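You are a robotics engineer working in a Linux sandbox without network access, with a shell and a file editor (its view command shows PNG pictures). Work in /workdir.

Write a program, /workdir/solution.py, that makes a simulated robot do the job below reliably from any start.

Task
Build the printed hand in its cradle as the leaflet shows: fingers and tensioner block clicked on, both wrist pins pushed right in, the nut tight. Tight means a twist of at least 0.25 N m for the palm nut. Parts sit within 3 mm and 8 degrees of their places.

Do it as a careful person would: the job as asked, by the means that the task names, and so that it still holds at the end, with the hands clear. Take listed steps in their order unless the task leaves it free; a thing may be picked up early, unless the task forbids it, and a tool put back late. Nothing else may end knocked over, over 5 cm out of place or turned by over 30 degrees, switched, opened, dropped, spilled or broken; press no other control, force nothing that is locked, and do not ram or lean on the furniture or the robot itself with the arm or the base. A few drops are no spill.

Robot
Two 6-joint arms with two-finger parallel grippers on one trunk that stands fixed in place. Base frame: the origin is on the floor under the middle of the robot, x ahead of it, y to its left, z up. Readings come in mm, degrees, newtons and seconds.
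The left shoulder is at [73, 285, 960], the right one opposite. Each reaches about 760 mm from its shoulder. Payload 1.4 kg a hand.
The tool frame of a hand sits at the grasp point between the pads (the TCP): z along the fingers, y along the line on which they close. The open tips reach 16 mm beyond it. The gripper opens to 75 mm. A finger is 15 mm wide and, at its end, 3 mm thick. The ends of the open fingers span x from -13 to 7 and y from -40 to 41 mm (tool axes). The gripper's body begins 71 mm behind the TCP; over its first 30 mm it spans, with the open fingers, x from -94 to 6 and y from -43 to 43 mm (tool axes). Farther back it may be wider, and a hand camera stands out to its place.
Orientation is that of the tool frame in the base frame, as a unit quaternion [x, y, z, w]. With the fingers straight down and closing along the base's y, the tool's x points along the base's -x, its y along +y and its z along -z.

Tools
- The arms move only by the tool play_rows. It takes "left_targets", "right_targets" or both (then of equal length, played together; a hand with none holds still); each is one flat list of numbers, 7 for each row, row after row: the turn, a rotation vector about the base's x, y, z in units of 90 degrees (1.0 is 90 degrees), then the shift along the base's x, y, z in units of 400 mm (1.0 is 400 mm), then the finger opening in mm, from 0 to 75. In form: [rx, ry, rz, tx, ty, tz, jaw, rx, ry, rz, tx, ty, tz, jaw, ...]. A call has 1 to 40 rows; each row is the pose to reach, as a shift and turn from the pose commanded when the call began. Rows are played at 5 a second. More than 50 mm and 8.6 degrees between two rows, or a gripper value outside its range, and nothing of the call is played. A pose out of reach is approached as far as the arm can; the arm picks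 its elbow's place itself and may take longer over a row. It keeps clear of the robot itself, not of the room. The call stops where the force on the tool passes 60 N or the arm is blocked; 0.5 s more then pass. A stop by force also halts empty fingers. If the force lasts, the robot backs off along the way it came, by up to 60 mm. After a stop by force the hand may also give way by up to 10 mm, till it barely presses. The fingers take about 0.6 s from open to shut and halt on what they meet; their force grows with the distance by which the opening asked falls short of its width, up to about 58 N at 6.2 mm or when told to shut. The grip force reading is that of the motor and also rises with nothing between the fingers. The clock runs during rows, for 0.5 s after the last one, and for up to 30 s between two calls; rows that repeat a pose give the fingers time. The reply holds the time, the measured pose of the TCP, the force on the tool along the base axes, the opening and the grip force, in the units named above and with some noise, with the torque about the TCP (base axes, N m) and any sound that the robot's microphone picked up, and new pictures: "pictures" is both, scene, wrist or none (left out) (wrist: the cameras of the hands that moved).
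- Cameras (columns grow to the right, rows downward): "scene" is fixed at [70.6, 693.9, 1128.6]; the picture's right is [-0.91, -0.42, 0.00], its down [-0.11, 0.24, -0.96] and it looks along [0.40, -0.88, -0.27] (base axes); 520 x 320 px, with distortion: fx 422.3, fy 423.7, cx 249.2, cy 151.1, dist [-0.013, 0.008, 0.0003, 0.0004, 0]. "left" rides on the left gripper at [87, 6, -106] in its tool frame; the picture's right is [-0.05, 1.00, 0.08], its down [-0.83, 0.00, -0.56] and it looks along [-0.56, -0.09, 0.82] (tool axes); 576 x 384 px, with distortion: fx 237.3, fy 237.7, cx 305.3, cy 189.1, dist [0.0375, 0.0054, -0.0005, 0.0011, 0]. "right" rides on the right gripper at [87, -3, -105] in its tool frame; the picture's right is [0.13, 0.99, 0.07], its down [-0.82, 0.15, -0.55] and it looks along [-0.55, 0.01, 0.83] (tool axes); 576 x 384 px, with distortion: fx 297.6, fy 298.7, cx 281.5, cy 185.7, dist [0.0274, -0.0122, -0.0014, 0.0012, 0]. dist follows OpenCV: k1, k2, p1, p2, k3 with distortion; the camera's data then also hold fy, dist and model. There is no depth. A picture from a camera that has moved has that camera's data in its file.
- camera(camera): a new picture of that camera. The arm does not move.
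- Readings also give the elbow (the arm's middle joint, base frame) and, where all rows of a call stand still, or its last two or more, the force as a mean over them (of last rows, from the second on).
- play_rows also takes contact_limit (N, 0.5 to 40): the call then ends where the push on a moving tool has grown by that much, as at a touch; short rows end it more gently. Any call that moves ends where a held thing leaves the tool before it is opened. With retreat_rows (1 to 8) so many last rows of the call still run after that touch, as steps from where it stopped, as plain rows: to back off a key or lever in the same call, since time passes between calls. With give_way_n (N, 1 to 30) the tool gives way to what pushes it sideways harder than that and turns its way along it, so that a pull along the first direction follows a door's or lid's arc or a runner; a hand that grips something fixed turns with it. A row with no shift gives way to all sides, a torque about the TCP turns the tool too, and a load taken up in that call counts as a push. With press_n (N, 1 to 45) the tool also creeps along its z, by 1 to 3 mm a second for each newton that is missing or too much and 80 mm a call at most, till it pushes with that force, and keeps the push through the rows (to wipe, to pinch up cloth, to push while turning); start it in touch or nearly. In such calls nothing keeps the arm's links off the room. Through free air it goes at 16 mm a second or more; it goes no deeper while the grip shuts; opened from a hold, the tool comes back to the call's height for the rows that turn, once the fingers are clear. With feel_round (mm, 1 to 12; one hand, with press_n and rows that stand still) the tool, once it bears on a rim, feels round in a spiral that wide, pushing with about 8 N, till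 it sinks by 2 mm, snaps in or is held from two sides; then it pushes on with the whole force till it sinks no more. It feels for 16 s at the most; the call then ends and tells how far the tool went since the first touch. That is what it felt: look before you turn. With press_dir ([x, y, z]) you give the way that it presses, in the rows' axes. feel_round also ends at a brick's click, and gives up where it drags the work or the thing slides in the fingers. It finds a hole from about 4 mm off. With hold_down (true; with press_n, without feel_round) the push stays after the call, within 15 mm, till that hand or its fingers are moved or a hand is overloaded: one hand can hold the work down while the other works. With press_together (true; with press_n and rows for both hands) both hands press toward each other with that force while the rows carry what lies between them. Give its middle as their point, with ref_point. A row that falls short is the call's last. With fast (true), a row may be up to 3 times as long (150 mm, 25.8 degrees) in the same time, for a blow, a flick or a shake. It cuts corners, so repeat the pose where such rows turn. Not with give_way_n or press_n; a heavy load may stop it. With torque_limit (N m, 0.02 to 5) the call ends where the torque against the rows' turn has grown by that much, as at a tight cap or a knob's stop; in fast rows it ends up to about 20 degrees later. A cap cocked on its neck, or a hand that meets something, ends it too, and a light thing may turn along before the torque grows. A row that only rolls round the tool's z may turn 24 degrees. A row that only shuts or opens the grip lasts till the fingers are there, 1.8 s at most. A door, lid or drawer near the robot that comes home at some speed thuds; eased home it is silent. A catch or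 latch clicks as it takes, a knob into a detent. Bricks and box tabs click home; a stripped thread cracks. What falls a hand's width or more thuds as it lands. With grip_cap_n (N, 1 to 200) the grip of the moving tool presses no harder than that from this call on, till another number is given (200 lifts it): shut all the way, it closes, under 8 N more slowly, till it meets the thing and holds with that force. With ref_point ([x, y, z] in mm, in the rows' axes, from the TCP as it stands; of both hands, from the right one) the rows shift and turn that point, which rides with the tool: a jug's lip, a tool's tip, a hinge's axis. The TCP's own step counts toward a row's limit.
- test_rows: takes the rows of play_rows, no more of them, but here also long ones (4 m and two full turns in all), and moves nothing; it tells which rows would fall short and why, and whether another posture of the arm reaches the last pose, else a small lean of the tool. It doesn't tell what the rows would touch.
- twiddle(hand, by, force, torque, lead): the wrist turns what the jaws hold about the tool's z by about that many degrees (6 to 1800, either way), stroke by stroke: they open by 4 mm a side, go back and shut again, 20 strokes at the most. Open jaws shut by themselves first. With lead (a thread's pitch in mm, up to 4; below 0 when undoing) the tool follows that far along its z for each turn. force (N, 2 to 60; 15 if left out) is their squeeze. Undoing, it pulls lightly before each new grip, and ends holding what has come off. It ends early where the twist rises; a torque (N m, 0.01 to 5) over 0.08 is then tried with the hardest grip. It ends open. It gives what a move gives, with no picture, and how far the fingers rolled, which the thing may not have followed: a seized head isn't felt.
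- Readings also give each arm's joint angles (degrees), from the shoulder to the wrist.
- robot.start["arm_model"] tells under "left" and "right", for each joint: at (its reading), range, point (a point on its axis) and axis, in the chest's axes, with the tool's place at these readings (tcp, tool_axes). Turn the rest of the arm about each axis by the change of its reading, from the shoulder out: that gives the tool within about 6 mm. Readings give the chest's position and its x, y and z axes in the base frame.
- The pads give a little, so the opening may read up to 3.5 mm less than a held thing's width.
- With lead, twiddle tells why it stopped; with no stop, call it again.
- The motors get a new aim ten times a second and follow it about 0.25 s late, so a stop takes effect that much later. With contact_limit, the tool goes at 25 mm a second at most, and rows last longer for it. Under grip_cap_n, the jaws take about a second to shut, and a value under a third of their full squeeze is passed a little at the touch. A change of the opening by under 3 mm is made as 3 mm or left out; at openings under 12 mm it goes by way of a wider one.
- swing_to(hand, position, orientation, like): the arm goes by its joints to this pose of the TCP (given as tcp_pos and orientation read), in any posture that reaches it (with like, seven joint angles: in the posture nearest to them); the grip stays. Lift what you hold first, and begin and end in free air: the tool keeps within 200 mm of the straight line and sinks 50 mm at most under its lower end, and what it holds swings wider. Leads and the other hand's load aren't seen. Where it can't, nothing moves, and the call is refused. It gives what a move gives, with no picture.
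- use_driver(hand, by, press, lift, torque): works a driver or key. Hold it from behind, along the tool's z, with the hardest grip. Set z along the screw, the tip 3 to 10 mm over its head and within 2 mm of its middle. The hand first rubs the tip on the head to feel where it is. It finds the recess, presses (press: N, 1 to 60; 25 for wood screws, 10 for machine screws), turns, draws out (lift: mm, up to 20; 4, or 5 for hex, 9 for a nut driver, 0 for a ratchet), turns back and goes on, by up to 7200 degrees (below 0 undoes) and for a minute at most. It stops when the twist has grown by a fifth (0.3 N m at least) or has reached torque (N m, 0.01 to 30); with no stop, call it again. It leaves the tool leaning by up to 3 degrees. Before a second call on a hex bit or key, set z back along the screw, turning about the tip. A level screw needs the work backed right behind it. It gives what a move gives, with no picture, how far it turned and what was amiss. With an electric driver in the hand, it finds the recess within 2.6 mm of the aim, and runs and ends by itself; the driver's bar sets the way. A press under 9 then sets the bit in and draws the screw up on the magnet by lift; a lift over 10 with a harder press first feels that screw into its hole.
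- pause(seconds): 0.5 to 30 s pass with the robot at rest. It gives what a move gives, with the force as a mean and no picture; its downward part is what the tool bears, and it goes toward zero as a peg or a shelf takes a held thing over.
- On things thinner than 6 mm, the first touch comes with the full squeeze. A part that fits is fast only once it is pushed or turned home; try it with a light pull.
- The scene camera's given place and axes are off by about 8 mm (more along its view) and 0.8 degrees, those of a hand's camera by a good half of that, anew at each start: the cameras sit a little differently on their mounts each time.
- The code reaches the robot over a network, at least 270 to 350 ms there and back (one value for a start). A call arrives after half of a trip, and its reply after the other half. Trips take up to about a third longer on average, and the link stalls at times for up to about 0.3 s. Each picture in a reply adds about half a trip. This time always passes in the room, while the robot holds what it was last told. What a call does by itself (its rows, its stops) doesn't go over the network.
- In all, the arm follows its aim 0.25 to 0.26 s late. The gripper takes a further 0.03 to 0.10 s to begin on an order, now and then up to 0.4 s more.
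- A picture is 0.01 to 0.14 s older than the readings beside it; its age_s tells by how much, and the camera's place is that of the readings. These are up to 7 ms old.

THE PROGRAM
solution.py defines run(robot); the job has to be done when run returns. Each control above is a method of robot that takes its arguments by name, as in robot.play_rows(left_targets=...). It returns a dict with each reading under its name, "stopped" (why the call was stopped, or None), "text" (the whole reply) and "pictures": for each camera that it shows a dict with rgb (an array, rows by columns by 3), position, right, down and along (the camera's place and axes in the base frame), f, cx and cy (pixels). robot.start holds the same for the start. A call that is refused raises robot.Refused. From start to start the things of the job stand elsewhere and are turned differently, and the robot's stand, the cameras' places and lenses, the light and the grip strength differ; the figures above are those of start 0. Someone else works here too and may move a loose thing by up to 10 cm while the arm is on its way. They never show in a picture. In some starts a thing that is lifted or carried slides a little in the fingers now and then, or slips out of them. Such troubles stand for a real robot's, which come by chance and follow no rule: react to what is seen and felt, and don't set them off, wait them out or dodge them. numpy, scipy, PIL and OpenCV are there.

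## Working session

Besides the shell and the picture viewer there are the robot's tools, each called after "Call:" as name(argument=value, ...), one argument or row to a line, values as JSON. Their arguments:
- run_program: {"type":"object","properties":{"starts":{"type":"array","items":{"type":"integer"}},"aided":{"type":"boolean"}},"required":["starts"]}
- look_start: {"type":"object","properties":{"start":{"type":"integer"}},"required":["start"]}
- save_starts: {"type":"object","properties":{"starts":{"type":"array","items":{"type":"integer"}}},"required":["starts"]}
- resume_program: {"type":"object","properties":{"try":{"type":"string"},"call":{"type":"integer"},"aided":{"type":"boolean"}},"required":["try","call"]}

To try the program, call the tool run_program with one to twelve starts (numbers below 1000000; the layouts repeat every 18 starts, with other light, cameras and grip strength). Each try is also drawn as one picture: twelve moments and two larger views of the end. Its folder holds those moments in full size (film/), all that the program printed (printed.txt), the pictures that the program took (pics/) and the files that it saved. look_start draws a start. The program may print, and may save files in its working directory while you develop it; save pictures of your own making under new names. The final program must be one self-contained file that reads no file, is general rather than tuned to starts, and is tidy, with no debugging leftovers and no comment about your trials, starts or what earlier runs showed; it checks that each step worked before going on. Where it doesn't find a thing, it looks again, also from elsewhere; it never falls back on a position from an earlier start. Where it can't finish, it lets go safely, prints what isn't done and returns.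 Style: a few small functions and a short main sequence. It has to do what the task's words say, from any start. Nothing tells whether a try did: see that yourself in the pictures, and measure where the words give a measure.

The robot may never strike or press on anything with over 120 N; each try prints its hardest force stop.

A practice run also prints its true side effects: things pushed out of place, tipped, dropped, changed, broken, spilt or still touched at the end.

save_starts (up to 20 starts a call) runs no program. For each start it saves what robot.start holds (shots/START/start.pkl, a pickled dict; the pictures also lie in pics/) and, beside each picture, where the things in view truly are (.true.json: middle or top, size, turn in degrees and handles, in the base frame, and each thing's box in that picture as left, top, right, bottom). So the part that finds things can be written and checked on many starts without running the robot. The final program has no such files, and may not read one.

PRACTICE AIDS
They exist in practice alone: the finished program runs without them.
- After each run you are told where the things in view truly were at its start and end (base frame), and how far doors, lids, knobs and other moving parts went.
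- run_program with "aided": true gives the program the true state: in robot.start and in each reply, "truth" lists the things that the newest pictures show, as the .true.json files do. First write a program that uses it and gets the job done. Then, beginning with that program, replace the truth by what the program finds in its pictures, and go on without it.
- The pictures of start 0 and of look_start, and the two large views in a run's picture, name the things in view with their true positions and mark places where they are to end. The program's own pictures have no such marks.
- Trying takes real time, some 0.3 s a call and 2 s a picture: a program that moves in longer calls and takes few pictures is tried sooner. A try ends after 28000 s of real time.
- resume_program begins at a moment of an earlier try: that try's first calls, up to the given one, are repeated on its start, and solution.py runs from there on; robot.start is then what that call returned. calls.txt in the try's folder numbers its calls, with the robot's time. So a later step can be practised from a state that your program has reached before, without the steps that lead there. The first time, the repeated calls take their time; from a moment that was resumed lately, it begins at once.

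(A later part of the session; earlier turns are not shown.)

```bash
cd /workdir && cat src/70_task.py
```

```text
# ---------------------------------------------------------------- the job

# Where the fingers go for pictures of the table: bearing, distance and height from an arm's foot, roll and lean.
FIRST_LOOK = [(bearing, 390, -25, -90, 0) for bearing in (70, 45, 20, -5, -30)] + [
    (-45, 360, 0, 0, 15), (-20, 280, 0, 0, 0), (10, 380, 0, 0, 20), (60, 300, 0, 0, 2)]
SECOND_LOOK = [(60, 440, -60, 0, 15), (40, 560, -60, 0, 30), (10, 500, -60, -45, 15), (-10, 500, -60, 0, 30),
               (-30, 380, -60, -45, 15), (0, 260, -60, -45, 0), (30, 380, -60, 90, 0), (60, 500, -60, 90, 15)]
NUDGES = [(0, 0, 0), (0, 0, 0), (0.3, 0.8, 0.8), (0.3, -0.8, -0.8), (1.2, 0, -2), (-1, 0, 1.6)]
TILTS = -1, 0.5, 2, 3.5, 5
RIGHT_IN = 1.6  # how far a wrist pin may stand out
SNUG, TIGHT = 0.33, 0.45  # N m as read, with the joints' friction; the nut has to withstand the one thrice or the other once


class Builder:
    def __init__(self, robot):
        self.cradle = Thing('cradle', 'grey', cradle_solids(), 2.5)
        self.parts = kit(self.cradle)
        self.held, self.grasp, self.force = None, None, FIRMLY
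        self.world = World([self.cradle, *self.parts])
        self.arms = [Arm(robot, side, self.world.estimate) for side in ('left', 'right')]
        for self.arm in self.arms:
            self.arm.find_camera(robot.start['pictures'][self.arm.side])

    def use(self, arm):
        """Hands the work to an arm; the other one makes way."""
        if arm is not self.arm:
            self.arm.park()
            self.arm = arm
            arm.steady()

    # Looking

    def survey(self, arm, stations):
        """Pictures of an arm's side of the table."""
        self.use(arm)
        views, sign, arm.jaw = [], np.sign(arm.foot.base[1, 3]), 75
        for bearing, distance, height, roll, lean in stations:
            T = at(yaw=sign * bearing) @ pose((0, 180 - lean, 0), (distance, 0, height)) @ at(yaw=-sign * roll)
            arm.travel(arm.real(inverse(T)))
            views.append(arm.photograph())
        return views

    def nearest_arms(self, spot):
        return sorted(self.arms, key=lambda arm: norm(arm.foot.base[:3, 3] - spot))

    def circle_round(self, part, spot, reach):
        """Looks at a spot from three sides. Tells whether a part lies within reach of it."""
        arm = self.nearest_arms(spot)[0]
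        x, y, _ = (spot - arm.foot.base[:3, 3]) * np.sign(arm.foot.base[:3, 3])
        bearing, distance = np.degrees(np.arctan2(y, x)), np.clip(np.hypot(x, y), 240, 520)
        views = self.survey(arm, [(bearing, distance, -60, roll, (distance - 220) / 10) for roll in (-70, 0, 70)])
        if not self.world.find(part, views, at(*spot), (reach, reach)):
            part.blanks.append(spot)
        return bool(part.frame)

    def take_stock(self):
        """Finds the cradle, the leaflet behind it, and the parts."""
        world = self.world
        views = [view for arm in self.arms for view in self.survey(arm, FIRST_LOOK)]
        world.calibrate(views, [part for part in self.parts if part.colour in FINGERS or part.name == 'cuff'])
        if not world.find_fixture(self.cradle, views, at(440, -50, world.level), (150, 450, 36)):
            raise Trouble('the cradle was not found')
        leaflet = Thing('leaflet', 'white', [(prism([(0, 0), (155, 277), (155, 0)], -218, 218, 1) / world.scale, 'own')], 6)
        world.find_fixture(leaflet, views, at(z=world.level - self.cradle.pose()[2, 3]) @ self.cradle.pose() @ at(230),
                           (64, 120, 12), False)
        world.things.append(leaflet)
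        for part in self.parts:
            part.frame = None
        plain_last = sorted(self.parts, key=lambda part: (part.least_score, 'orange' in part.name, 'tip' not in part.name))
        for part in [part for part in plain_last if not self.pick_out(part, views)]:
            if not self.look_closer(part, views):
                part.tint, part.blanks = ANY_WARM if part.colour in WARM else part.tint, []
                self.search(part, world.middle(self.cradle), [SECOND_LOOK])
        for kind in ('link', 'tip'):
            self.sort_by_hue(kind)

    def sort_by_hue(self, kind):
        """Red, orange and yellow vary so much that only the order of their hues tells which part is which."""
        parts = [part for colour in WARM for part in self.parts if part.name == f'{colour} {kind}' and part.frame]
        finds = sorted(((np.median(part.hues), part.frame) for part in parts), key=lambda find: find[0])
        for part, (hue, frame) in zip(parts, finds):
            part.tint, part.frame = (hue, 16), frame

    def work_area(self):
        return self.cradle.pose() @ at(85), (315, 660)

    def pick_out(self, part, views):
        """Tells whether pictures from afar show a part beyond doubt. Many things look like a black one."""
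        return self.world.find(part, views, *self.work_area()) > 0.39 * (part.colour == 'black')

    def look_closer(self, part, views):
        """Goes to a doubtful find, then to patches of a part's colour that no known thing accounts for. Tells whether it is there."""
        world = self.world
        spots = [spot for spot in world.spots(views, part, *self.work_area())[:20] if world.distances(spot[None]) > 10][:2]
        return any(self.circle_round(part, spot, 80) for spot in ([world.middle(part)] if part.frame else []) + spots)

    def search(self, part, spot, rounds):
        """Looks for a part all over the table, beginning on the side of the given spot."""
        surveys = (self.survey(arm, stations) for arm in self.nearest_arms(spot) for stations in rounds)
        return any(self.pick_out(part, views) or self.look_closer(part, views) for views in surveys)

    def locate(self, part, spot):
        """Looks for a part round a spot, first in the latest picture, and failing that everywhere."""
        reach, part.blanks = 130 + part.shape.radius, []
        if not (self.world.find(part, [self.arm.view], at(*spot), (reach, reach)) or self.circle_round(part, spot, reach)
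                or self.search(part, spot, [SECOND_LOOK, FIRST_LOOK])):
            raise Trouble('it was not found')

    def look(self, skip=None):
        """Takes a picture and learns from the things in it that lie where they were, first from the large ones."""
        world, view = self.world, self.arm.photograph()
        things = [thing for thing in [self.cradle, *self.parts] if thing.frame and thing is not skip]
        for large, least in ((True, 0.1), (False, 0.4)):
            for thing in things:
                sighting = thing.large == large and world.track(view, thing, 4 + 8 * view.stretch, least, FIRM)
                if sighting and sighting.edges > 0.3:
                    world.accept(sighting)
            world.estimate.solve()
        return view

    def doubt_hand(self):
        """The parts that don't click have some play, so a touch may have moved them."""
        for part in self.parts:
            if part.mounted and not part.clicks:
                self.world.put(part, self.seat(part), part.base, IN_PLACE)

    def view_hand(self, T):
        self.arm.travel(T)
        self.doubt_hand()
        return self.look()

    def overview(self):
        arm, T = plan_overview(self.arms, self.parts[0])
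        self.use(arm)
        arm.jaw = 75
        return self.view_hand(T)

    def confirm(self, part):
        """Looks at a loose part from nearby. Tells whether it lies as was thought, for all that the trunk lets be seen."""
        world, view = self.world, self.look(part)
        skin = moved(part.pose(), part.shape.skin[:20] * world.scale)
        sighting = world.track(view, part, 7 + 5 * view.stretch, 0.2, FIRM)
        if not sighting or sighting.edges < 0.38 or sighting.colours < 0.06:
            return TRUNK.hides(view.camera()[:3, 3], skin).mean() > 0.3
        highest = max(map(world.floor, skin))
        world.put(part, part.pose(), world.table, ON_CRADLE if part.touched and highest > world.level else ON_TABLE)
        world.accept(sighting)
        world.estimate.solve()
        return True

    def inspect_hold(self, part, anew=False):
        """Sees how the part sits in the fingers, and returns the tool's pose in the part's frame."""
        world, view = self.world, self.look(part)
        if self.arm.opening < self.grasp.width / 2:
            raise Trouble('it is not in the hand')
        sightings = filter(None, (world.track(view, part, doubt, 0.1, FIRM) for doubt in (0, 6)))
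        sighting = max(sightings, key=lambda sighting: sighting.score, default=None)
        if sighting and sighting.edges > 0.3:
            slipped = not near(sighting.pose, world.seen_from(view, part.pose()), 6, 6)
            if slipped or anew:
                world.put(part, part.pose(), Hand(self.arm), SLIPPED if slipped else GRIPPED, PAD)
            world.accept(sighting)
            world.estimate.solve()
        return inv(part.frame.local())

    def seat(self, part):
        """Where a part belongs, turned the way that is nearest to how it is now."""
        return min((part.base.pose() @ self.world.rescaled(place) for place in part.places),
                   key=lambda T: norm((T - part.pose())[:3, :3]))

    # Carrying

    def approach(self, part, grasp, sure):
        """Brings the open jaws round a part. Unless sure of its place, gives up if it is not seen there."""
        self.use(grasp.arm)
        arm, arm.jaw, T = grasp.arm, 75, tool_pose(grasp, part.pose())
        arm.travel(at(z=10) @ T @ at(*moved(inv(T), self.world.middle(part))[:2] - (8, 0), -55 - 0.4 * part.shape.radius))
        if not (self.confirm(part) or sure):
            return False
        arm.grip(grasp.opening)
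        for _ in range(3):
            arm.settle(at(z=19) @ tool_pose(grasp, part.pose()), 4)
            before = inv(arm.tool()) @ part.pose()
            if not (self.confirm(part) or sure):
                return False
            if near(before, inv(arm.tool()) @ part.pose(), 4, 10):
                break
        T, part.touched = tool_pose(grasp, part.pose()), True
        self.world.put(part, part.pose(), self.world.table, ON_TABLE)
        arm.settle(at(z=17) @ T, (2, 2, 5))
        arm.settle(T, 1.3)
        if (arm.tool() - T)[2, 3] > 4.5:
            raise Trouble('a finger came down on something')
        return True

    def seize(self, part, grasp):
        arm = self.arm
        held = inv(arm.tool()) @ part.pose() @ grasp.hold
        held = pose(twist(held)[:3] * Y, moved(held, PAD) * (1, 0, 1)) @ at(*-PAD) @ inv(grasp.hold)
        arm.grip(0)
        if abs(arm.opening + 1.5 - grasp.width) > 4:
            raise Trouble('the grip missed')
        self.held, self.grasp, arm.heard = part, grasp, ''
        self.world.put(part, Hand(arm).pose() @ held, Hand(arm), GRIPPED, PAD)

    def lift(self, part):
        arm = self.arm
        seated = part is self.parts[0] or near(arm.tool() @ part.frame.local(), self.seat(part), 14, 180)
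        shift = part.base.pose()[:3, :3] @ part.entry if seated else plan_lift(self.world, arm, part)
        if any(shift):
            arm.glide(at(*shift) @ arm.tool())
        arm.rise(50)
        self.inspect_hold(part)

    def set_down(self, part, T):
        arm = self.arm
        arm.travel(at(z=50) @ T @ inv(part.frame.local()))
        hold = self.inspect_hold(part, True)
        arm.glide(at(z=5) @ T @ hold)
        arm.press(T @ hold)
        self.world.put(part, self.world.lying(part, T, part.rests), self.world.table, ON_TABLE)
        self.let_go(self.grasp.width + 12)

    def drag(self, part, T):
        arm, start, shift = self.arm, at(z=-3) @ self.arm.tool(), (T - part.pose())[:3, 3]
        for share in np.linspace(0, 1, int(norm(shift) / 15) + 2):
            arm.press(at(*share * shift) @ start, 4)
        arm.press(arm.tool())
        self.world.put(part, at(*(arm.tool() - start)[:2, 3]) @ part.pose(), self.world.table, ON_TABLE)
        arm.rise(50)

    def let_go(self, opening, height=50):
        self.grasp = None
        self.arm.grip(opening)
        self.arm.rise(height)

    def fetch(self, part):
        """Gets a part into a hand that can mount it, setting it down on the way where another grasp is needed."""
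        world = self.world
        if not part.frame:
            self.locate(part, world.middle(self.cradle))
        sure = part.frame.parent is part.base
        for _ in range(8):
            (grasp, relay), spot = plan(world, self.arms, part, self.cradle), world.middle(part)
            if not self.approach(part, grasp, sure):
                self.locate(part, spot)
                sure = norm(world.middle(part) - spot) < 5
                continue
            sure = False
            if not grasp.width:
                self.drag(part, relay)
                continue
            self.seize(part, grasp)
            self.lift(part)
            if relay is None:
                return
            self.set_down(part, relay)
        raise Trouble('it could not be taken')

    def recover(self, part):
        """After a mishap: lifts the hand clear, lays down what it still holds, and looks for the part afresh."""
        arm, world = self.arm, self.world
        if not self.grasp:
            arm.grip(arm.opening + 8)
        arm.rise(np.clip(world.level + 110 - arm.tool()[2, 3], 5, 60))
        if self.grasp and arm.opening > 2:
            self.grasp = self.grasp._replace(width=arm.opening)
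            self.set_down(part, plan_rest(world, arm, part, self.cradle))
        self.grasp = None
        arm.grip(75)
        if part.frame and part.frame.parent is not part.base:
            if not (self.confirm(part) and near(part.pose(), self.seat(part), 15, 25)):
                self.locate(part, world.middle(part))
            elif near(part.pose(), self.seat(part), 3.5, 8):
                self.count_in(part)

    def dislodged(self):
        """Yields the palm's pose if the latest picture shows it off the cradle's pegs."""
        world, view, palm = self.world, self.arm.view, self.parts[0]
        sighting = palm.mounted and world.track(view, palm, 20, 0.25, turns=around(16, 4))
        if sighting and sighting.edges > 0.4:
            T = view.camera() @ world.rescaled(sighting.pose)
            if not near(T, self.seat(palm), 5.5 + 5 * view.stretch, 6):
                yield T

    def check_cradle(self, part):
        if len(part.mishaps) < 3 and list(self.dislodged()):
            raise Trouble('the hand is not in its cradle')

    def reseat(self):
        """Puts the hand back if it has been knocked off the cradle's pegs."""
        palm = self.parts[0]
        self.overview()
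        for T in self.dislodged():
            self.world.put(palm, T, self.world.table, ON_CRADLE)
            palm.mounted = False
            self.add(palm)

    # Joining

    def lower(self, part, nudge):
        """Lines a held part up with its place and brings it there. Returns how far off it comes to rest."""
        arm, way, start = self.arm, part.base.pose()[:3, :3] @ unit(part.entry), norm(part.entry) * self.world.scale + 3
        hold = at(*nudge) @ self.inspect_hold(part, True)
        arm.settle(at(*way * (start + 6)) @ self.seat(part) @ hold, 2)
        self.doubt_hand()
        hold = at(*nudge) @ self.inspect_hold(part)
        self.check_cradle(part)
        arm.settle(at(*way * start) @ self.seat(part) @ hold, 0.7 + 1.3 * abs(way))
        steer = (self.true_place(part) - self.seat(part))[:3, 3] if 'pin' in part.name else 0 * way  # to the palm's hole
        arm.creep(at(*steer) @ self.seat(part) @ hold, way * start - steer)
        self.doubt_hand()
        self.inspect_hold(part)
        return (part.pose() - self.seat(part))[:3, 3]

    def insert(self, part):
        entry, play = part.base.pose()[:3, :3] @ part.entry, 1.5 if part.name == 'nut' else 2.7
        for nudge in NUDGES:
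            off, way = self.lower(part, nudge), unit(entry)
            if 'snap' in self.arm.heard or off @ way < (4.5 if part.clicks else 3.5) and norm(np.cross(off, way)) < play:
                return
            self.arm.press(at(*entry + way * (5 - off @ way)) @ self.arm.tool())
        raise Trouble('it did not go in')

    def mount(self, part):
        arm, world = self.arm, self.world
        poses = [part.base.pose() @ world.rescaled(at(*part.entry * 1.5) @ place) @ inv(part.frame.local()) for place in part.places]
        arm.travel(at(z=43) @ min(poses, key=lambda T: arm.strain(T) + abs(arm.joints(T)[5]) / 100))
        self.insert(part)
        arm.snap_in([(force, 0) for force in range(12, part.clicks + 1, 10)], world.middle(part))
        self.count_in(part)
        self.let_go(self.grasp.width + 6)
        arm.grip(75)
        self.doubt_hand()
        self.look()

    def count_in(self, part):
        part.mounted = True
        self.world.put(part, self.seat(part), part.base, IN_PLACE)

    # Fastening

    def bridge(self, part, rocks):
        """Presses a part on with the fingertips, rocking the load over to it. Returns how much rocking made it snap, if any."""
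        before = self.seat(part)
        arm, T, opening, point, axis = plan_bridge(self.world, self.arms, part, before, self.parts[0])
        part.axes.append(axis)
        self.use(arm)
        arm.heard = ''
        arm.grip(opening)
        self.view_hand(at(z=35) @ T)
        self.check_cradle(part)
        change = self.seat(part) @ inv(before)
        arm.settle(at(z=8) @ change @ T, (1, 1, 3))
        arm.creep(change @ T, 7 * Z)
        rising = [(force, TILTS[0]) for force in range(15, self.force, 10)]
        count = arm.snap_in(rising + [(self.force, tilt) for tilt in TILTS[:rocks]], moved(change, point), axis)
        arm.rise(40)
        if 'pop' in arm.heard or not (part.rocks or arm.heard):
            self.force = HARD
        return max(count - len(rising), 1) * ('snap' in arm.heard)

    def mend(self, part):
        """Work on a part may pry another one off, which is heard but doesn't show.

        So the clicked parts are pressed again, the nearest first, about as hard as each needed and then harder.
        """
        middle, tries = self.world.middle, collections.Counter([part])
        clicked = [other for other in self.parts if other.rocks]
        for _ in range(30):
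            if sum(arm.catches for arm in self.arms) >= len(clicked):
                return
            other = min(clicked, key=lambda other: (tries[other], norm(middle(other) - middle(part))))
            self.bridge(other, other.rocks + 1 + tries[other])
            if 'pop' in self.arm.heard:
                part, tries = other, collections.Counter()
            tries[other] += 1
        raise Trouble('a part that popped off did not click on again')

    def true_place(self, part):
        """Where a part of the cuff belongs when the cuff is in the middle of its play."""
        return self.seat(part.base) @ self.world.rescaled(part.places[0])

    def gauge(self, view, pin):
        """How far a wrist pin is seen to stand out; endlessly if it has fallen off."""
        world, outs, trials = self.world, np.arange(-2.5, 11, 0.25), []
        poses = self.true_place(pin) @ [pose(-np.interp(out, (2, 5), (5.5, 12)) * Y, -0.5 * Z) @ at(-out) for out in outs]
        for roll in range(0, 60, 15):
            seen = world.seen_from(view, poses @ pose(roll * X))
            trials.append(view.agreement(pin.shape, seen, world.open_edges(view, pin, seen[14])[0], 0.3))
        scores = np.max(trials, axis=0)
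        world.put(pin, poses[scores.argmax()], pin.base, FIRM)
        out = outs[scores.argmax()] if scores.max() > 0.19 else np.inf
        pin.done = out < RIGHT_IN
        return out

    def tap(self, part, face, climb):
        """Pushes a face of a part to its place with an opening finger, which moves more finely than the arm.

        The finger climbs as it goes, so that it doesn't wedge the part.
        """
        face = self.world.rescaled(face)
        _, arm, stance, *_ = plan_tap(self.world, self.arms, part, self.true_place(part), face @ pose(-climb * Y))
        self.use(arm)
        arm.jaw = 14
        self.view_hand(at(z=45) @ self.true_place(part) @ stance)
        arm.settle(at(z=17) @ self.true_place(part) @ stance, (3, 3, 5))
        arm.settle(self.true_place(part) @ stance, 2)
        self.look(part)
        for short in (10.8, 7.2, 3.6, 0):
            T = inv(self.true_place(part) @ face) @ arm.tool() @ at(*FINGERTIP * Z)
            arm.grip(2 * abs(T[0, 3] / T[0, 1]) - 7 - short)
        self.let_go(14)

    def push_in(self, pin, out, taps):
        """Taps a wrist pin in. One that proves to have fallen off or jammed is put in afresh."""
        if taps % 4 < (1 if out == np.inf else 3):
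            return self.tap(pin, at(-12, 0, 1.5), 30)
        pin.mounted = False
        if out == np.inf:
            self.locate(pin, self.world.middle(pin))
        self.add(pin)

    def drive_home(self, pins):
        """Whatever shifts the cuff works the wrist pins out, so they are put back till all are seen to be right in."""
        last, taps = None, 0
        for _ in range(24):
            view = self.overview()
            outs = {pin: self.gauge(view, pin) for pin in pins}
            wanting = [pin for pin in pins if not pin.done and len(pin.mishaps) < 9]
            if not wanting:
                return
            pin = min(wanting, key=lambda pin: (outs[pin] == np.inf, -outs[pin]))
            last, taps = pin, taps + 1 if pin is last else 0
            try:
                self.push_in(pin, outs[pin], taps)
            except Trouble as trouble:
                self.note(pin, trouble)
                self.let_go(self.arm.opening + 8)

    def centre_cuff(self, block):
        """A cuff that is off along the hand skews the wrist pins. Tells whether it had to be pushed back."""
        off = (inv(self.seat(block.base)) @ block.base.pose())[0, 3]
        if abs(off) > 0.7:
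            self.tap(block, at(yaw=180 * (off > 0)) @ at(-19.7, 0, 13), 14)
        return abs(off) > 0.7

    def wind(self, centre, width):
        """One stroke on the nut, in short steps once it resists. Returns the most torque that it withstood, if it is there."""
        arm, arm.jaw, poses = self.arm, width + 12, plan_stroke(self.arm, centre)
        arm.follow([arm.joints(at(z=16) @ poses[0])])
        arm.settle(at(z=13) @ poses[0], (1.5, 1.5, 4))
        arm.settle(poses[0], 1.2)
        arm.grip(0)
        torques, count, there = [0], 2, arm.opening > width / 2
        while len(poses) and arm.opening > width - 5 and np.mean(torques[-2:]) < TIGHT:
            batch, poses = np.split(poses, [count])
            if arm.turn(batch, max(torques[-1] - 0.06, 0)) or not near(arm.tool(), batch[-1], 7, 20):
                break
            torques.append(arm.torque[2])
            count = 7 if torques[-1] < 0.14 else 2
        arm.press(arm.tool())
        self.let_go(width + 12, 16)
        return np.convolve(torques, (0.5, 0.5)).max() if there else None

    def screw(self, nut):
        """Runs the nut down its stud till it is tight. One that hasn't taken the thread has to be put on afresh."""
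        world, torques, top = self.world, [], nut.places
        while norm((nut.pose() - self.seat(nut))[:2, 3]) < 2 and (len(torques) < 14 or nut.places[0][2, 3] < 36.5):
            torques.append(self.wind(self.seat(nut) @ at(z=7), 24.8 * world.scale))
            if torques[-1] is None:
                break
            self.doubt_hand()
            world.put(nut, self.seat(nut), nut.base, ON_STUD)
            self.look()
            nut.places = [at(2.2, 0, np.clip((inv(nut.base.pose()) @ nut.pose())[2, 3] / world.scale, 30, 38))]
            if torques[-1] >= TIGHT or sum(torque > SNUG for torque in torques) > 2:
                return
            if len(torques) > 35:
                raise Trouble('it did not get tight')
        nut.places, nut.mounted = top, False
        raise Trouble('it missed the thread')

    def fasten(self, part):
        """Makes a part fast where the leaflet asks for that, and sees to it that the earlier ones still are."""
        if part.name == 'nut':
            self.screw(part)
        if part.clicks and not part.rocks:
            pressed = (self.bridge(part, len(TILTS)) for _ in range(3))
            part.rocks = 1 if 'snap' in self.arm.heard else next(filter(None, pressed), 0)
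            part.mounted = part.rocks > 0
        self.mend(part)
        if not part.mounted:
            raise Trouble('it did not click')

    def note(self, part, trouble):
        print(f'{part.name}: {trouble}')
        part.mishaps.append(self.arm.tool())

    def add(self, part):
        """Takes a part from wherever it lies and joins it to the hand, starting afresh after a mishap."""
        for attempt in range(5):
            try:
                if attempt:
                    self.recover(part)
                if attempt and self.parts[0].mounted:
                    self.reseat()
                if not part.mounted:
                    self.fetch(part)
                    self.mount(part)
                self.fasten(part)
                part.done = True
                return
            except Trouble as trouble:
                self.note(part, trouble)
        raise Trouble(f'the {part.name} could not be put on')

    def withdraw(self):
        """Lays down what is still held and takes both hands away from the work."""
        with contextlib.suppress(Trouble):
            if self.grasp:
                self.recover(self.held)
        for arm in self.arms:
            with contextlib.suppress(Trouble):
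                arm.park()


def run(robot):
    builder = Builder(robot)
    *hand, first_pin, second_pin, block = builder.parts
    pins = [first_pin, second_pin]
    try:
        builder.take_stock()
        for part in hand + [first_pin]:
            builder.add(part)
        builder.drive_home([first_pin])
        for part in second_pin, block:
            builder.add(part)
            builder.drive_home(pins)
        for _ in range(3):
            if builder.centre_cuff(block):
                builder.mend(block)
                builder.drive_home(pins)
    except Trouble as trouble:
        print(f'Stopped: {trouble}.')
    builder.withdraw()
    undone = [part.name for part in builder.parts if not part.done]
    print('Not done: ' + ', '.join(undone) if undone else 'The hand is built.')
```

```bash
cd /workdir && cat src/50_world.py
```

```text
# ---------------------------------------------------------------- what has been seen

HUES = {'purple': (265, 35), 'red': (357, 16), 'orange': (21, 14), 'yellow': (47, 16), 'green': (125, 55),
        'blue': (222, 25), 'pink': (335, 20), 'brass': (43, 18)}
WARM, ANY_WARM = ('red', 'orange', 'yellow'), (20, 40)
# How far a pose may be off: turns about x, y and z, then shifts.
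ON_TABLE, ON_CRADLE = (0.5, 0.5, 30, 50, 50, 0.3), (6, 6, 30, 50, 50, 1.5)
IN_PLACE, ON_STUD = (0.4, 0.4, 1.5, 1.5, 1, 0.4), (0.3, 0.3, 30, 0.3, 0.3, 3)
GRIPPED, SLIPPED = (2, 3, 2, 1, 0.7, 1), (3, 15, 3, 6, 1, 6)
FIRM, LOOSE = (4, 4, 5, 5, 5, 5), (6, 6, 10, 20, 20, 20)


class Estimate:
    """Robust least squares over everything seen so far."""

    def __init__(self):
        self.x, self.spread, self.facts = np.zeros(0), np.zeros(0), []

    def unknowns(self, *spread):
        self.x, self.spread = np.r_[self.x, np.zeros(len(spread))], np.r_[self.spread, spread]
        return np.arange(len(self.x))[-len(spread):]

    def learn(self, index, misfit):
        """Notes that misfit(), six numbers that depend on the given unknowns, should vanish."""
        now, slopes = misfit(), np.zeros((6, len(index)))
        for column, i in enumerate(index):
            self.x[i] += 0.01
            slopes[:, column] = (misfit() - now) / 0.01
            self.x[i] -= 0.01
        self.facts.append((slopes.ravel(), np.tile(index, 6), [len(index)] * 6, now - slopes @ self.x[index]))

    def solve(self):
        slopes, columns, counts, base = map(np.concatenate, zip(*self.facts))
        slopes = sparse.csr_matrix((slopes, columns, np.r_[0, np.cumsum(counts)]), (len(base), len(self.x)))
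        for tolerance in (1000, 100, 20, 20):
            misfit = ((base + slopes @ self.x).reshape(-1, 6) ** 2).sum(1)
            weighted = slopes.T @ sparse.diags(np.repeat(1 / (1 + misfit / tolerance), 6))
            self.x = spsolve((weighted @ slopes + sparse.diags(self.spread ** -2)).tocsc(), -weighted @ base)


class Frame:
    """A pose that hangs on another one, with six unknown corrections about a pivot."""

    def __init__(self, estimate, parent, base, spread, pivot=None):
        self.estimate, self.parent, self.base, self.own = estimate, parent, base, estimate.unknowns(*spread)
        self.pivot = base if pivot is None else at(*pivot)
        self.beyond = inv(self.pivot) @ base

    def unknowns(self):
        return np.r_[self.parent.unknowns(), self.own] if self.parent else self.own

    def local(self):
        return self.pivot @ untwist(self.estimate.x[self.own]) @ self.beyond

    def pose(self):
        return self.parent.pose() @ self.local() if self.parent else self.local()


class Posture:
    """Where an arm's tool truly is at given joint readings."""

    def __init__(self, arm, q):
        self.unknowns, self.pose = arm.unknowns, functools.partial(arm.real, q)


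class Hand:
    """An arm's tool as it stood for its latest picture: what a held thing hangs on."""

    def __init__(self, arm):
        self.arm = arm

    def unknowns(self):
        return self.arm.view.tool.unknowns()

    def pose(self):
        return self.arm.view.tool.pose()


class View(Picture):
    """A picture of a hand camera, with the gripper blanked out and its grey used to balance the colours."""

    def __init__(self, arm, data, opening):
        super().__init__(data)
        self.arm = arm
        q = inverse(inv(arm.foot.base) @ camera_pose(data) @ inv(arm.bracket.base))
        self.stretch = ramp(q[2], 55, 20) ** 2  # the readings are least true with the elbow nearly straight
        self.tool = Frame(arm.estimate, Posture(arm, q), np.eye(4), np.repeat([0.15 + self.stretch / 3, 0.6 + 6 * self.stretch], 3))
        gripper = np.zeros(self.free.shape, np.uint8)
        for corners, _ in jaw_solids(arm.side, opening) + [(box(-94, 2, -48, 48, -110, -70), 'own')]:
            cv2.fillConvexPoly(gripper, cv2.convexHull(np.int32(self.pixels(moved(inv(arm.bracket.pose()), corners)))), 1)
        self.free &= cv2.dilate(gripper, np.ones((7, 7))) == 0
        grey = np.median(unit(self.rgb[gripper > 0] + 2.0), axis=0)
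        hsv = cv2.cvtColor(cv2.GaussianBlur(np.float32(self.rgb / grey), (0, 0), 0.8), cv2.COLOR_RGB2HSV)
        self.hsv = np.float16(hsv / (1, 1, np.median(hsv[self.free, 2])))

    def camera(self):
        return self.tool.pose() @ self.arm.bracket.pose()

    def likeness(self, tint, pixels):
        """How much the given pixels look like a tint, from 0 to 1. A tint is a shade's name, or a hue and its spread."""
        hue, saturation, value = np.moveaxis(np.float32(self.read(self.hsv, pixels)), -1, 0)
        if tint == 'black':
            return ramp(value, 1.0, 0.4) * ramp(saturation * value, 0.3, 0.1)
        if tint == 'white':
            return ramp(value, 0.5, 1.2) * ramp(saturation, 0.35, 0.08)
        if tint == 'grey':
            return ramp(saturation, 0.35, 0.15)
        middle, width = tint
        return np.exp(-(((hue - middle + 180) % 360 - 180) / width) ** 2) * ramp(saturation, 0.1, 0.8 if 12 < middle < 70 else 0.6)


class Thing:
    def __init__(self, name, colour, solids, spacing=1.2):
        self.name, self.colour, self.shape, self.frame = name, colour, Shape(solids, spacing), None
        self.rests, self.large = [self.touching(at())], self.shape.radius > 60
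        self.least_score = {'white': 0.38, 'black': 0.3, 'brass': 0.27}.get(colour, 0.19)
        self.tint, self.hues = HUES.get(colour, colour), []
        self.blanks = []  # the spots where a close look did not find it

    def touching(self, T):
        """A pose like T in which the thing just touches the ground."""
        return at(z=-moved(T, self.shape.corners)[:, 2].min()) @ T

    def unknowns(self):
        return self.frame.unknowns()

    def pose(self):
        return self.frame.pose()


def nearest_rest(rests, T):
    return max(rests, key=lambda rest: rest[2, :3] @ T[2, :3])


class Sighting:
    """A thing fitted into one view. Its pose is the camera's view of it, in the kit's units."""

    def __init__(self, view, thing, guess, index, spread=LOOSE):
        self.view, self.thing, shape = view, thing, thing.shape
        self.pose, self.firmness = view.fit(shape, guess, index, spread)
        self.edges = view.agreement(shape, [self.pose], index, 0.3)[0]
        pixels = view.pixels(moved(self.pose, shape.skin))
        shown = view.shows(pixels) & ~shape.hides(inv(self.pose)[:3, 3], shape.skin)
        own, black = (pixels[shown & (shape.skin_paints == paint)] for paint in ('own', 'black'))
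        matches = view.likeness(thing.tint, own), view.likeness('black', black)
        self.hues = (np.float32(view.read(view.hsv, own)[:, 0]) + 180) % 360 - 180
        self.colours = min([match.mean() for match in matches if len(match) > 4], default=0)
        self.score = self.edges * np.sqrt(self.colours)


class World:
    def __init__(self, things):
        self.estimate, self.things = Estimate(), things
        self.table = Frame(self.estimate, None, at(400, 0, 742), (0.01, 0.01, 0.01, 0.01, 0.01, 12))
        self.size = self.estimate.unknowns(6)

    @property
    def scale(self):
        return 0.95 + self.estimate.x[self.size[0]] / 100

    @property
    def level(self):
        return self.table.pose()[2, 3]

    def rescaled(self, T, power=1):
        T = np.array(T)
        T[..., :3, 3] *= self.scale ** power
        return T

    def seen_from(self, view, T):
        return self.rescaled(inv(view.camera()) @ T, -1)

    def floor(self, spot):
        """The height of what a thing would lie on at a spot: the table or the cradle."""
        cradle, column = self.things[0], np.array([(*spot[:2], self.level + height) for height in range(20)])
        if not cradle.frame:
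            return self.level
        inside = cradle.shape.depths(moved(inv(cradle.pose()), column) / self.scale).min(1) < 0.5
        return column[inside, 2].max(initial=self.level)

    def middle(self, thing):
        return moved(thing.pose(), thing.shape.middle * self.scale)

    def distances(self, points, part=None, part_pose=None):
        """How far points are from the known things, up to 15 mm. A part may be taken to lie at another pose."""
        distances = np.full(len(points), 15.0)
        for thing in self.things:
            if thing.frame:
                inside = moved(inv(part_pose if thing is part else thing.pose()), points) / self.scale
                close = norm(inside - thing.shape.middle, axis=1) < thing.shape.radius + 15
                if close.any():
                    distances[close] = np.minimum(distances[close], thing.shape.depths(inside[close]).min(1))
        return distances

    def hidden(self, view, points, skip=None, margin=-0.3):
        """Which points lie behind a thing whose place is known."""
        hidden, eye = np.zeros(len(points), bool), view.camera()[:3, 3]
        rays = unit(points - eye)
        for thing in self.things:
            if thing.frame and thing is not skip:
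                close = ~hidden & (norm(np.cross(rays, self.middle(thing) - eye), axis=1) < thing.shape.radius + 5)
                if close.any():
                    inward = inv(thing.pose())
                    hidden[close] = thing.shape.hides(moved(inward, eye) / self.scale,
                                                     moved(inward, points[close]) / self.scale, margin)
        return hidden

    def open_edges(self, view, thing, seen):
        """The edge points of a thing that a view shows, and their share of those that face it."""
        index = thing.shape.edges(inv(seen)[:3, 3])
        points = moved(seen, thing.shape.points[index])
        shown = view.shows(view.pixels(points)) & (points[:, 2] > 20)
        shown[shown] = ~self.hidden(view, moved(view.camera(), points[shown] * self.scale), thing)
        return index[shown], shown.sum() / max(len(index), 1)

    def accept(self, sighting):
        view, frame = sighting.view, sighting.thing.frame
        ray = sighting.pose[:3, :3].T @ moved(sighting.pose, sighting.thing.shape.middle)
        doubt = inv(sighting.firmness + np.eye(6) * 1e-4) + np.diag([12 / sighting.thing.shape.radius] * 3 + [0.25] * 3) ** 2
        doubt[3:, 3:] += np.outer(ray, ray) * (0.6 / sighting.thing.shape.radius) ** 2
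        weight = np.linalg.cholesky(inv(doubt)).T
        index = np.unique(np.r_[view.tool.unknowns(), view.arm.bracket.own, frame.unknowns(), self.size])
        self.estimate.learn(index, lambda: weight @ twist(inv(sighting.pose) @ self.seen_from(view, frame.pose())))

    def put(self, thing, T, parent, spread, pivot=None):
        """Hangs a thing on a parent at about pose T. The spread is meant along the parent's axes."""
        local = inv(parent.pose()) @ T
        thing.frame = Frame(self.estimate, parent, local, spread, local[:3, 3] if pivot is None else pivot)

    def track(self, view, thing, doubt=3, least=0.35, spread=LOOSE, turns=(0,)):
        """The thing as a view shows it within doubt of where it is expected; None if too little of it is in sight."""
        seen = self.seen_from(view, thing.pose())
        middle = moved(seen, thing.shape.middle)
        if middle[2] < 0.45 * norm(middle) - thing.shape.radius or norm(middle) > 400 + 3 * thing.shape.radius:
            return None
        index, share = self.open_edges(view, thing, seen)
        if share >= least:
            steps, depths = around(doubt, max(norm(middle) / 220, doubt / 16)), around(min(1.5 * doubt, 18) * thing.large, 3)
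            poses = np.vstack([shifted(seen @ at(yaw=turn), steps, steps, depths) for turn in turns])
            seen = poses[view.agreement(thing.shape, poses, index[::len(index) // 200 + 1], 1.2).argmax()]
            index, share = self.open_edges(view, thing, seen)
        return Sighting(view, thing, seen, index, spread) if share >= least else None

    def spots(self, views, thing, centre, reach):
        """Places on the table where the views show a patch of a thing's colour, the clearest first."""
        x, y = np.meshgrid(around(reach[0], 3), around(reach[1], 3))
        points = moved(centre, np.dstack([x, y, 0 * x]))
        points[..., 2] = self.level + 0.6 * np.ptp(thing.shape.corners[:, 2])
        window = np.ones((int(thing.shape.radius / 3) * 2 + 3,) * 2)
        total, weights = np.zeros(x.shape), np.full(x.shape, 0.1)
        for view in views:
            seen = moved(inv(view.camera()), points)
            pixels, distance = view.pixels(seen), norm(seen, axis=2)
            shown = view.shows(pixels) & (seen[..., 2] > 20) & (distance < 500 + 2 * thing.shape.radius)
            like = np.ones(x.shape, np.float32)
            like[shown] = view.likeness(thing.tint, pixels[shown])
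            weight = shown * (300 / distance) ** 2
            total += weight * cv2.morphologyEx(like, cv2.MORPH_TOPHAT, window)
            weights += weight
        like = np.subtract(*[cv2.GaussianBlur(total / weights, (0, 0), thing.shape.radius / k) for k in (10, 3)])
        peaks = (like == cv2.dilate(like, window)) & (like > 0.03)
        return [spot for spot in points[peaks][np.argsort(-like[peaks])] if all(norm(spot - blank) > 25 for blank in thing.blanks)]

    def witnesses(self, views, thing, spot):
        """The views that show a spot and what lies around it, the nearest first."""
        ring = spot + prism(np.vstack([circle(0, 0, k * thing.shape.radius, 6) for k in (0.3, 0.7)]), 0, 0)
        shares = [(view.shows(view.pixels(moved(inv(view.camera()), ring))) & ~self.hidden(view, ring, thing, 1)).mean()
                  for view in views]
        ranked = [(norm(view.camera()[:3, 3] - spot) / share ** 2, view) for view, share in zip(views, shares) if share > 0.7]
        return [view for distance, view in sorted(ranked, key=lambda pair: pair[0]) if distance < 550 + 3 * thing.shape.radius]

    def examine(self, view, thing, spot, rests):
        """The best sighting of a thing that lies near a spot."""
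        shape, floor, sightings = thing.shape, self.floor(spot), []
        steps = around(4 + shape.radius / 4, max(norm(spot - view.camera()[:3, 3]) / 160, shape.radius / 20))
        for rest in rests:
            lying, scores, guesses = self.rescaled(at(*-moved(rest, shape.middle)[:2]) @ rest), [], []
            for yaw in range(0, 360, 10):
                poses = self.seen_from(view, shifted(at(*spot[:2], floor, yaw) @ lying, steps, steps))
                agreement = view.agreement(shape, poses, shape.edges(inv(poses[len(poses) // 2])[:3, 3], 200), 1.2)
                scores.append(agreement.max())
                guesses.append(poses[agreement.argmax()])
            peaks = scores * (scores >= np.maximum(np.roll(scores, 1), np.roll(scores, -1)))
            sightings += [Sighting(view, thing, guesses[i], shape.edges(inv(guesses[i])[:3, 3], 600))
                          for i in np.argsort(-peaks)[:3]]
        best = max(sightings, key=lambda sighting: sighting.score)
        return min((sighting for sighting in sightings if sighting is best or sighting.score > 0.7 * best.score),
                   key=lambda sighting: view.unexplained(shape, sighting.pose, moved(best.pose, shape.middle)))

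    def apart(self, view, thing):
        """How clear of other black the table is round a black thing, which a corner of anything dark resembles."""
        ring = prism(circle(*self.middle(thing)[:2], 1.8 * thing.shape.radius), self.level, self.level)
        pixels = view.pixels(moved(inv(view.camera()), ring))
        dark = view.likeness('black', pixels) * view.shows(pixels) * ~self.hidden(view, ring)
        return 1 - dark.mean() * (thing.colour == 'black')

    def vacant(self, thing):
        """Tells whether a thing's place isn't taken by another one."""
        others = [other for other in self.things[1:] if other.frame and other is not thing]
        return all(norm(self.middle(other) - self.middle(thing)) > 10 for other in others)

    def find(self, thing, views, centre, reach):
        """Looks for a thing within reach (x, y) of a pose on the table. Returns how clearly it was seen, if at all."""
        best, tried, rests = (thing.least_score, None, []), 0, thing.rests if thing.touched else thing.rests[:1]
        for spot in self.spots(views, thing, centre, reach)[:80]:
            witnesses = self.witnesses(views, thing, spot)[:4] if tried < 8 else []
            tried += bool(witnesses)
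            for view in witnesses[:2]:
                self.put(thing, self.grounded(self.examine(view, thing, spot, rests), rests), self.table, ON_TABLE)
                sightings = list(filter(None, (self.track(view, thing, 4, 0.6, FIRM) for view in witnesses)))
                score = sum(sighting.score * self.apart(sighting.view, thing) for sighting in sightings) / (len(sightings) + 0.2)
                if score > best[0] and self.vacant(thing):
                    best = score, thing.frame, sightings
        score, thing.frame, sightings = best
        thing.hues = [hue for sighting in sightings for hue in sighting.hues]
        for sighting in sightings:
            self.accept(sighting)
        self.estimate.solve()
        return score if sightings else 0

    def lying(self, thing, T, rests):
        """The pose in which a thing comes to lie when it is let go at pose T."""
        rest, middle = self.rescaled(nearest_rest(rests, T)), thing.shape.middle * self.scale
        spot = moved(T, middle)
        return at(*spot[:2], self.floor(spot), yaw_of(T @ inv(rest))) @ at(*-moved(rest, middle)[:2]) @ rest

    def grounded(self, sighting, rests):
        """The lying pose that looks most like a sighting."""
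        camera, thing = sighting.view.camera(), sighting.thing
        T, middle = camera @ self.rescaled(sighting.pose), thing.shape.middle * self.scale
        ray, drop = moved(T, middle) - camera[:3, 3], moved(self.lying(thing, T, rests) - T, middle)[2]
        return self.lying(thing, at(*ray * drop / ray[2]) @ T, rests)

    def calibrate(self, views, things):
        """Learns the arms' errors, the table's height and the kit's size from parts that several views show."""
        sightings, known = [], len(self.estimate.facts)
        for thing in things:
            found = [self.examine(view, thing, spot, thing.rests[:1]) for view in views
                     for spot in self.spots([view], thing, at(450, -100), (330, 800))[:2] if self.witnesses([view], thing, spot)]
            best = max(found, key=lambda sighting: sighting.score, default=None)
            if best and best.score > 0.25:
                self.put(thing, self.grounded(best, thing.rests[:1]), self.table, ON_TABLE)
                sightings += [sighting for sighting in found if sighting.score > 0.6 * best.score
                              and near(self.grounded(sighting, thing.rests[:1]), thing.pose(), 80, 20)]
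        for _ in range(3):
            del self.estimate.facts[known:]
            for sighting in sightings:
                self.accept(sighting)
            self.estimate.solve()

    def find_fixture(self, thing, views, centre, reach, exact=True):
        """Finds a large thing by its outline, within reach (x, y, turn) of a pose on the table."""
        for step, blur in ((8, 4), (2, 1.2)):
            poses = np.vstack([shifted(centre @ at(yaw=yaw), around(reach[0], step), around(reach[1], step))
                               for yaw in around(reach[2], step / 2)])
            scores = 0
            for view in views:
                seen = self.seen_from(view, poses @ self.rescaled(thing.rests[0]))
                index = thing.shape.edges(inv(seen[len(seen) // 2])[:3, 3], 150)
                scores += view.agreement(thing.shape, seen, index, blur)
            centre, reach = poses[scores.argmax()], (12, 12, 6)
        self.put(thing, centre @ self.rescaled(thing.rests[0]), self.table, (0.1, 0.1, 10, 30, 30, 1))
        sightings = [sighting for view in views if (sighting := self.track(view, thing, 3, 0.25)) and sighting.edges > 0.2]
        for sighting in sightings if exact else []:
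            self.accept(sighting)
        self.estimate.solve()
        return len(sightings) > 1
```

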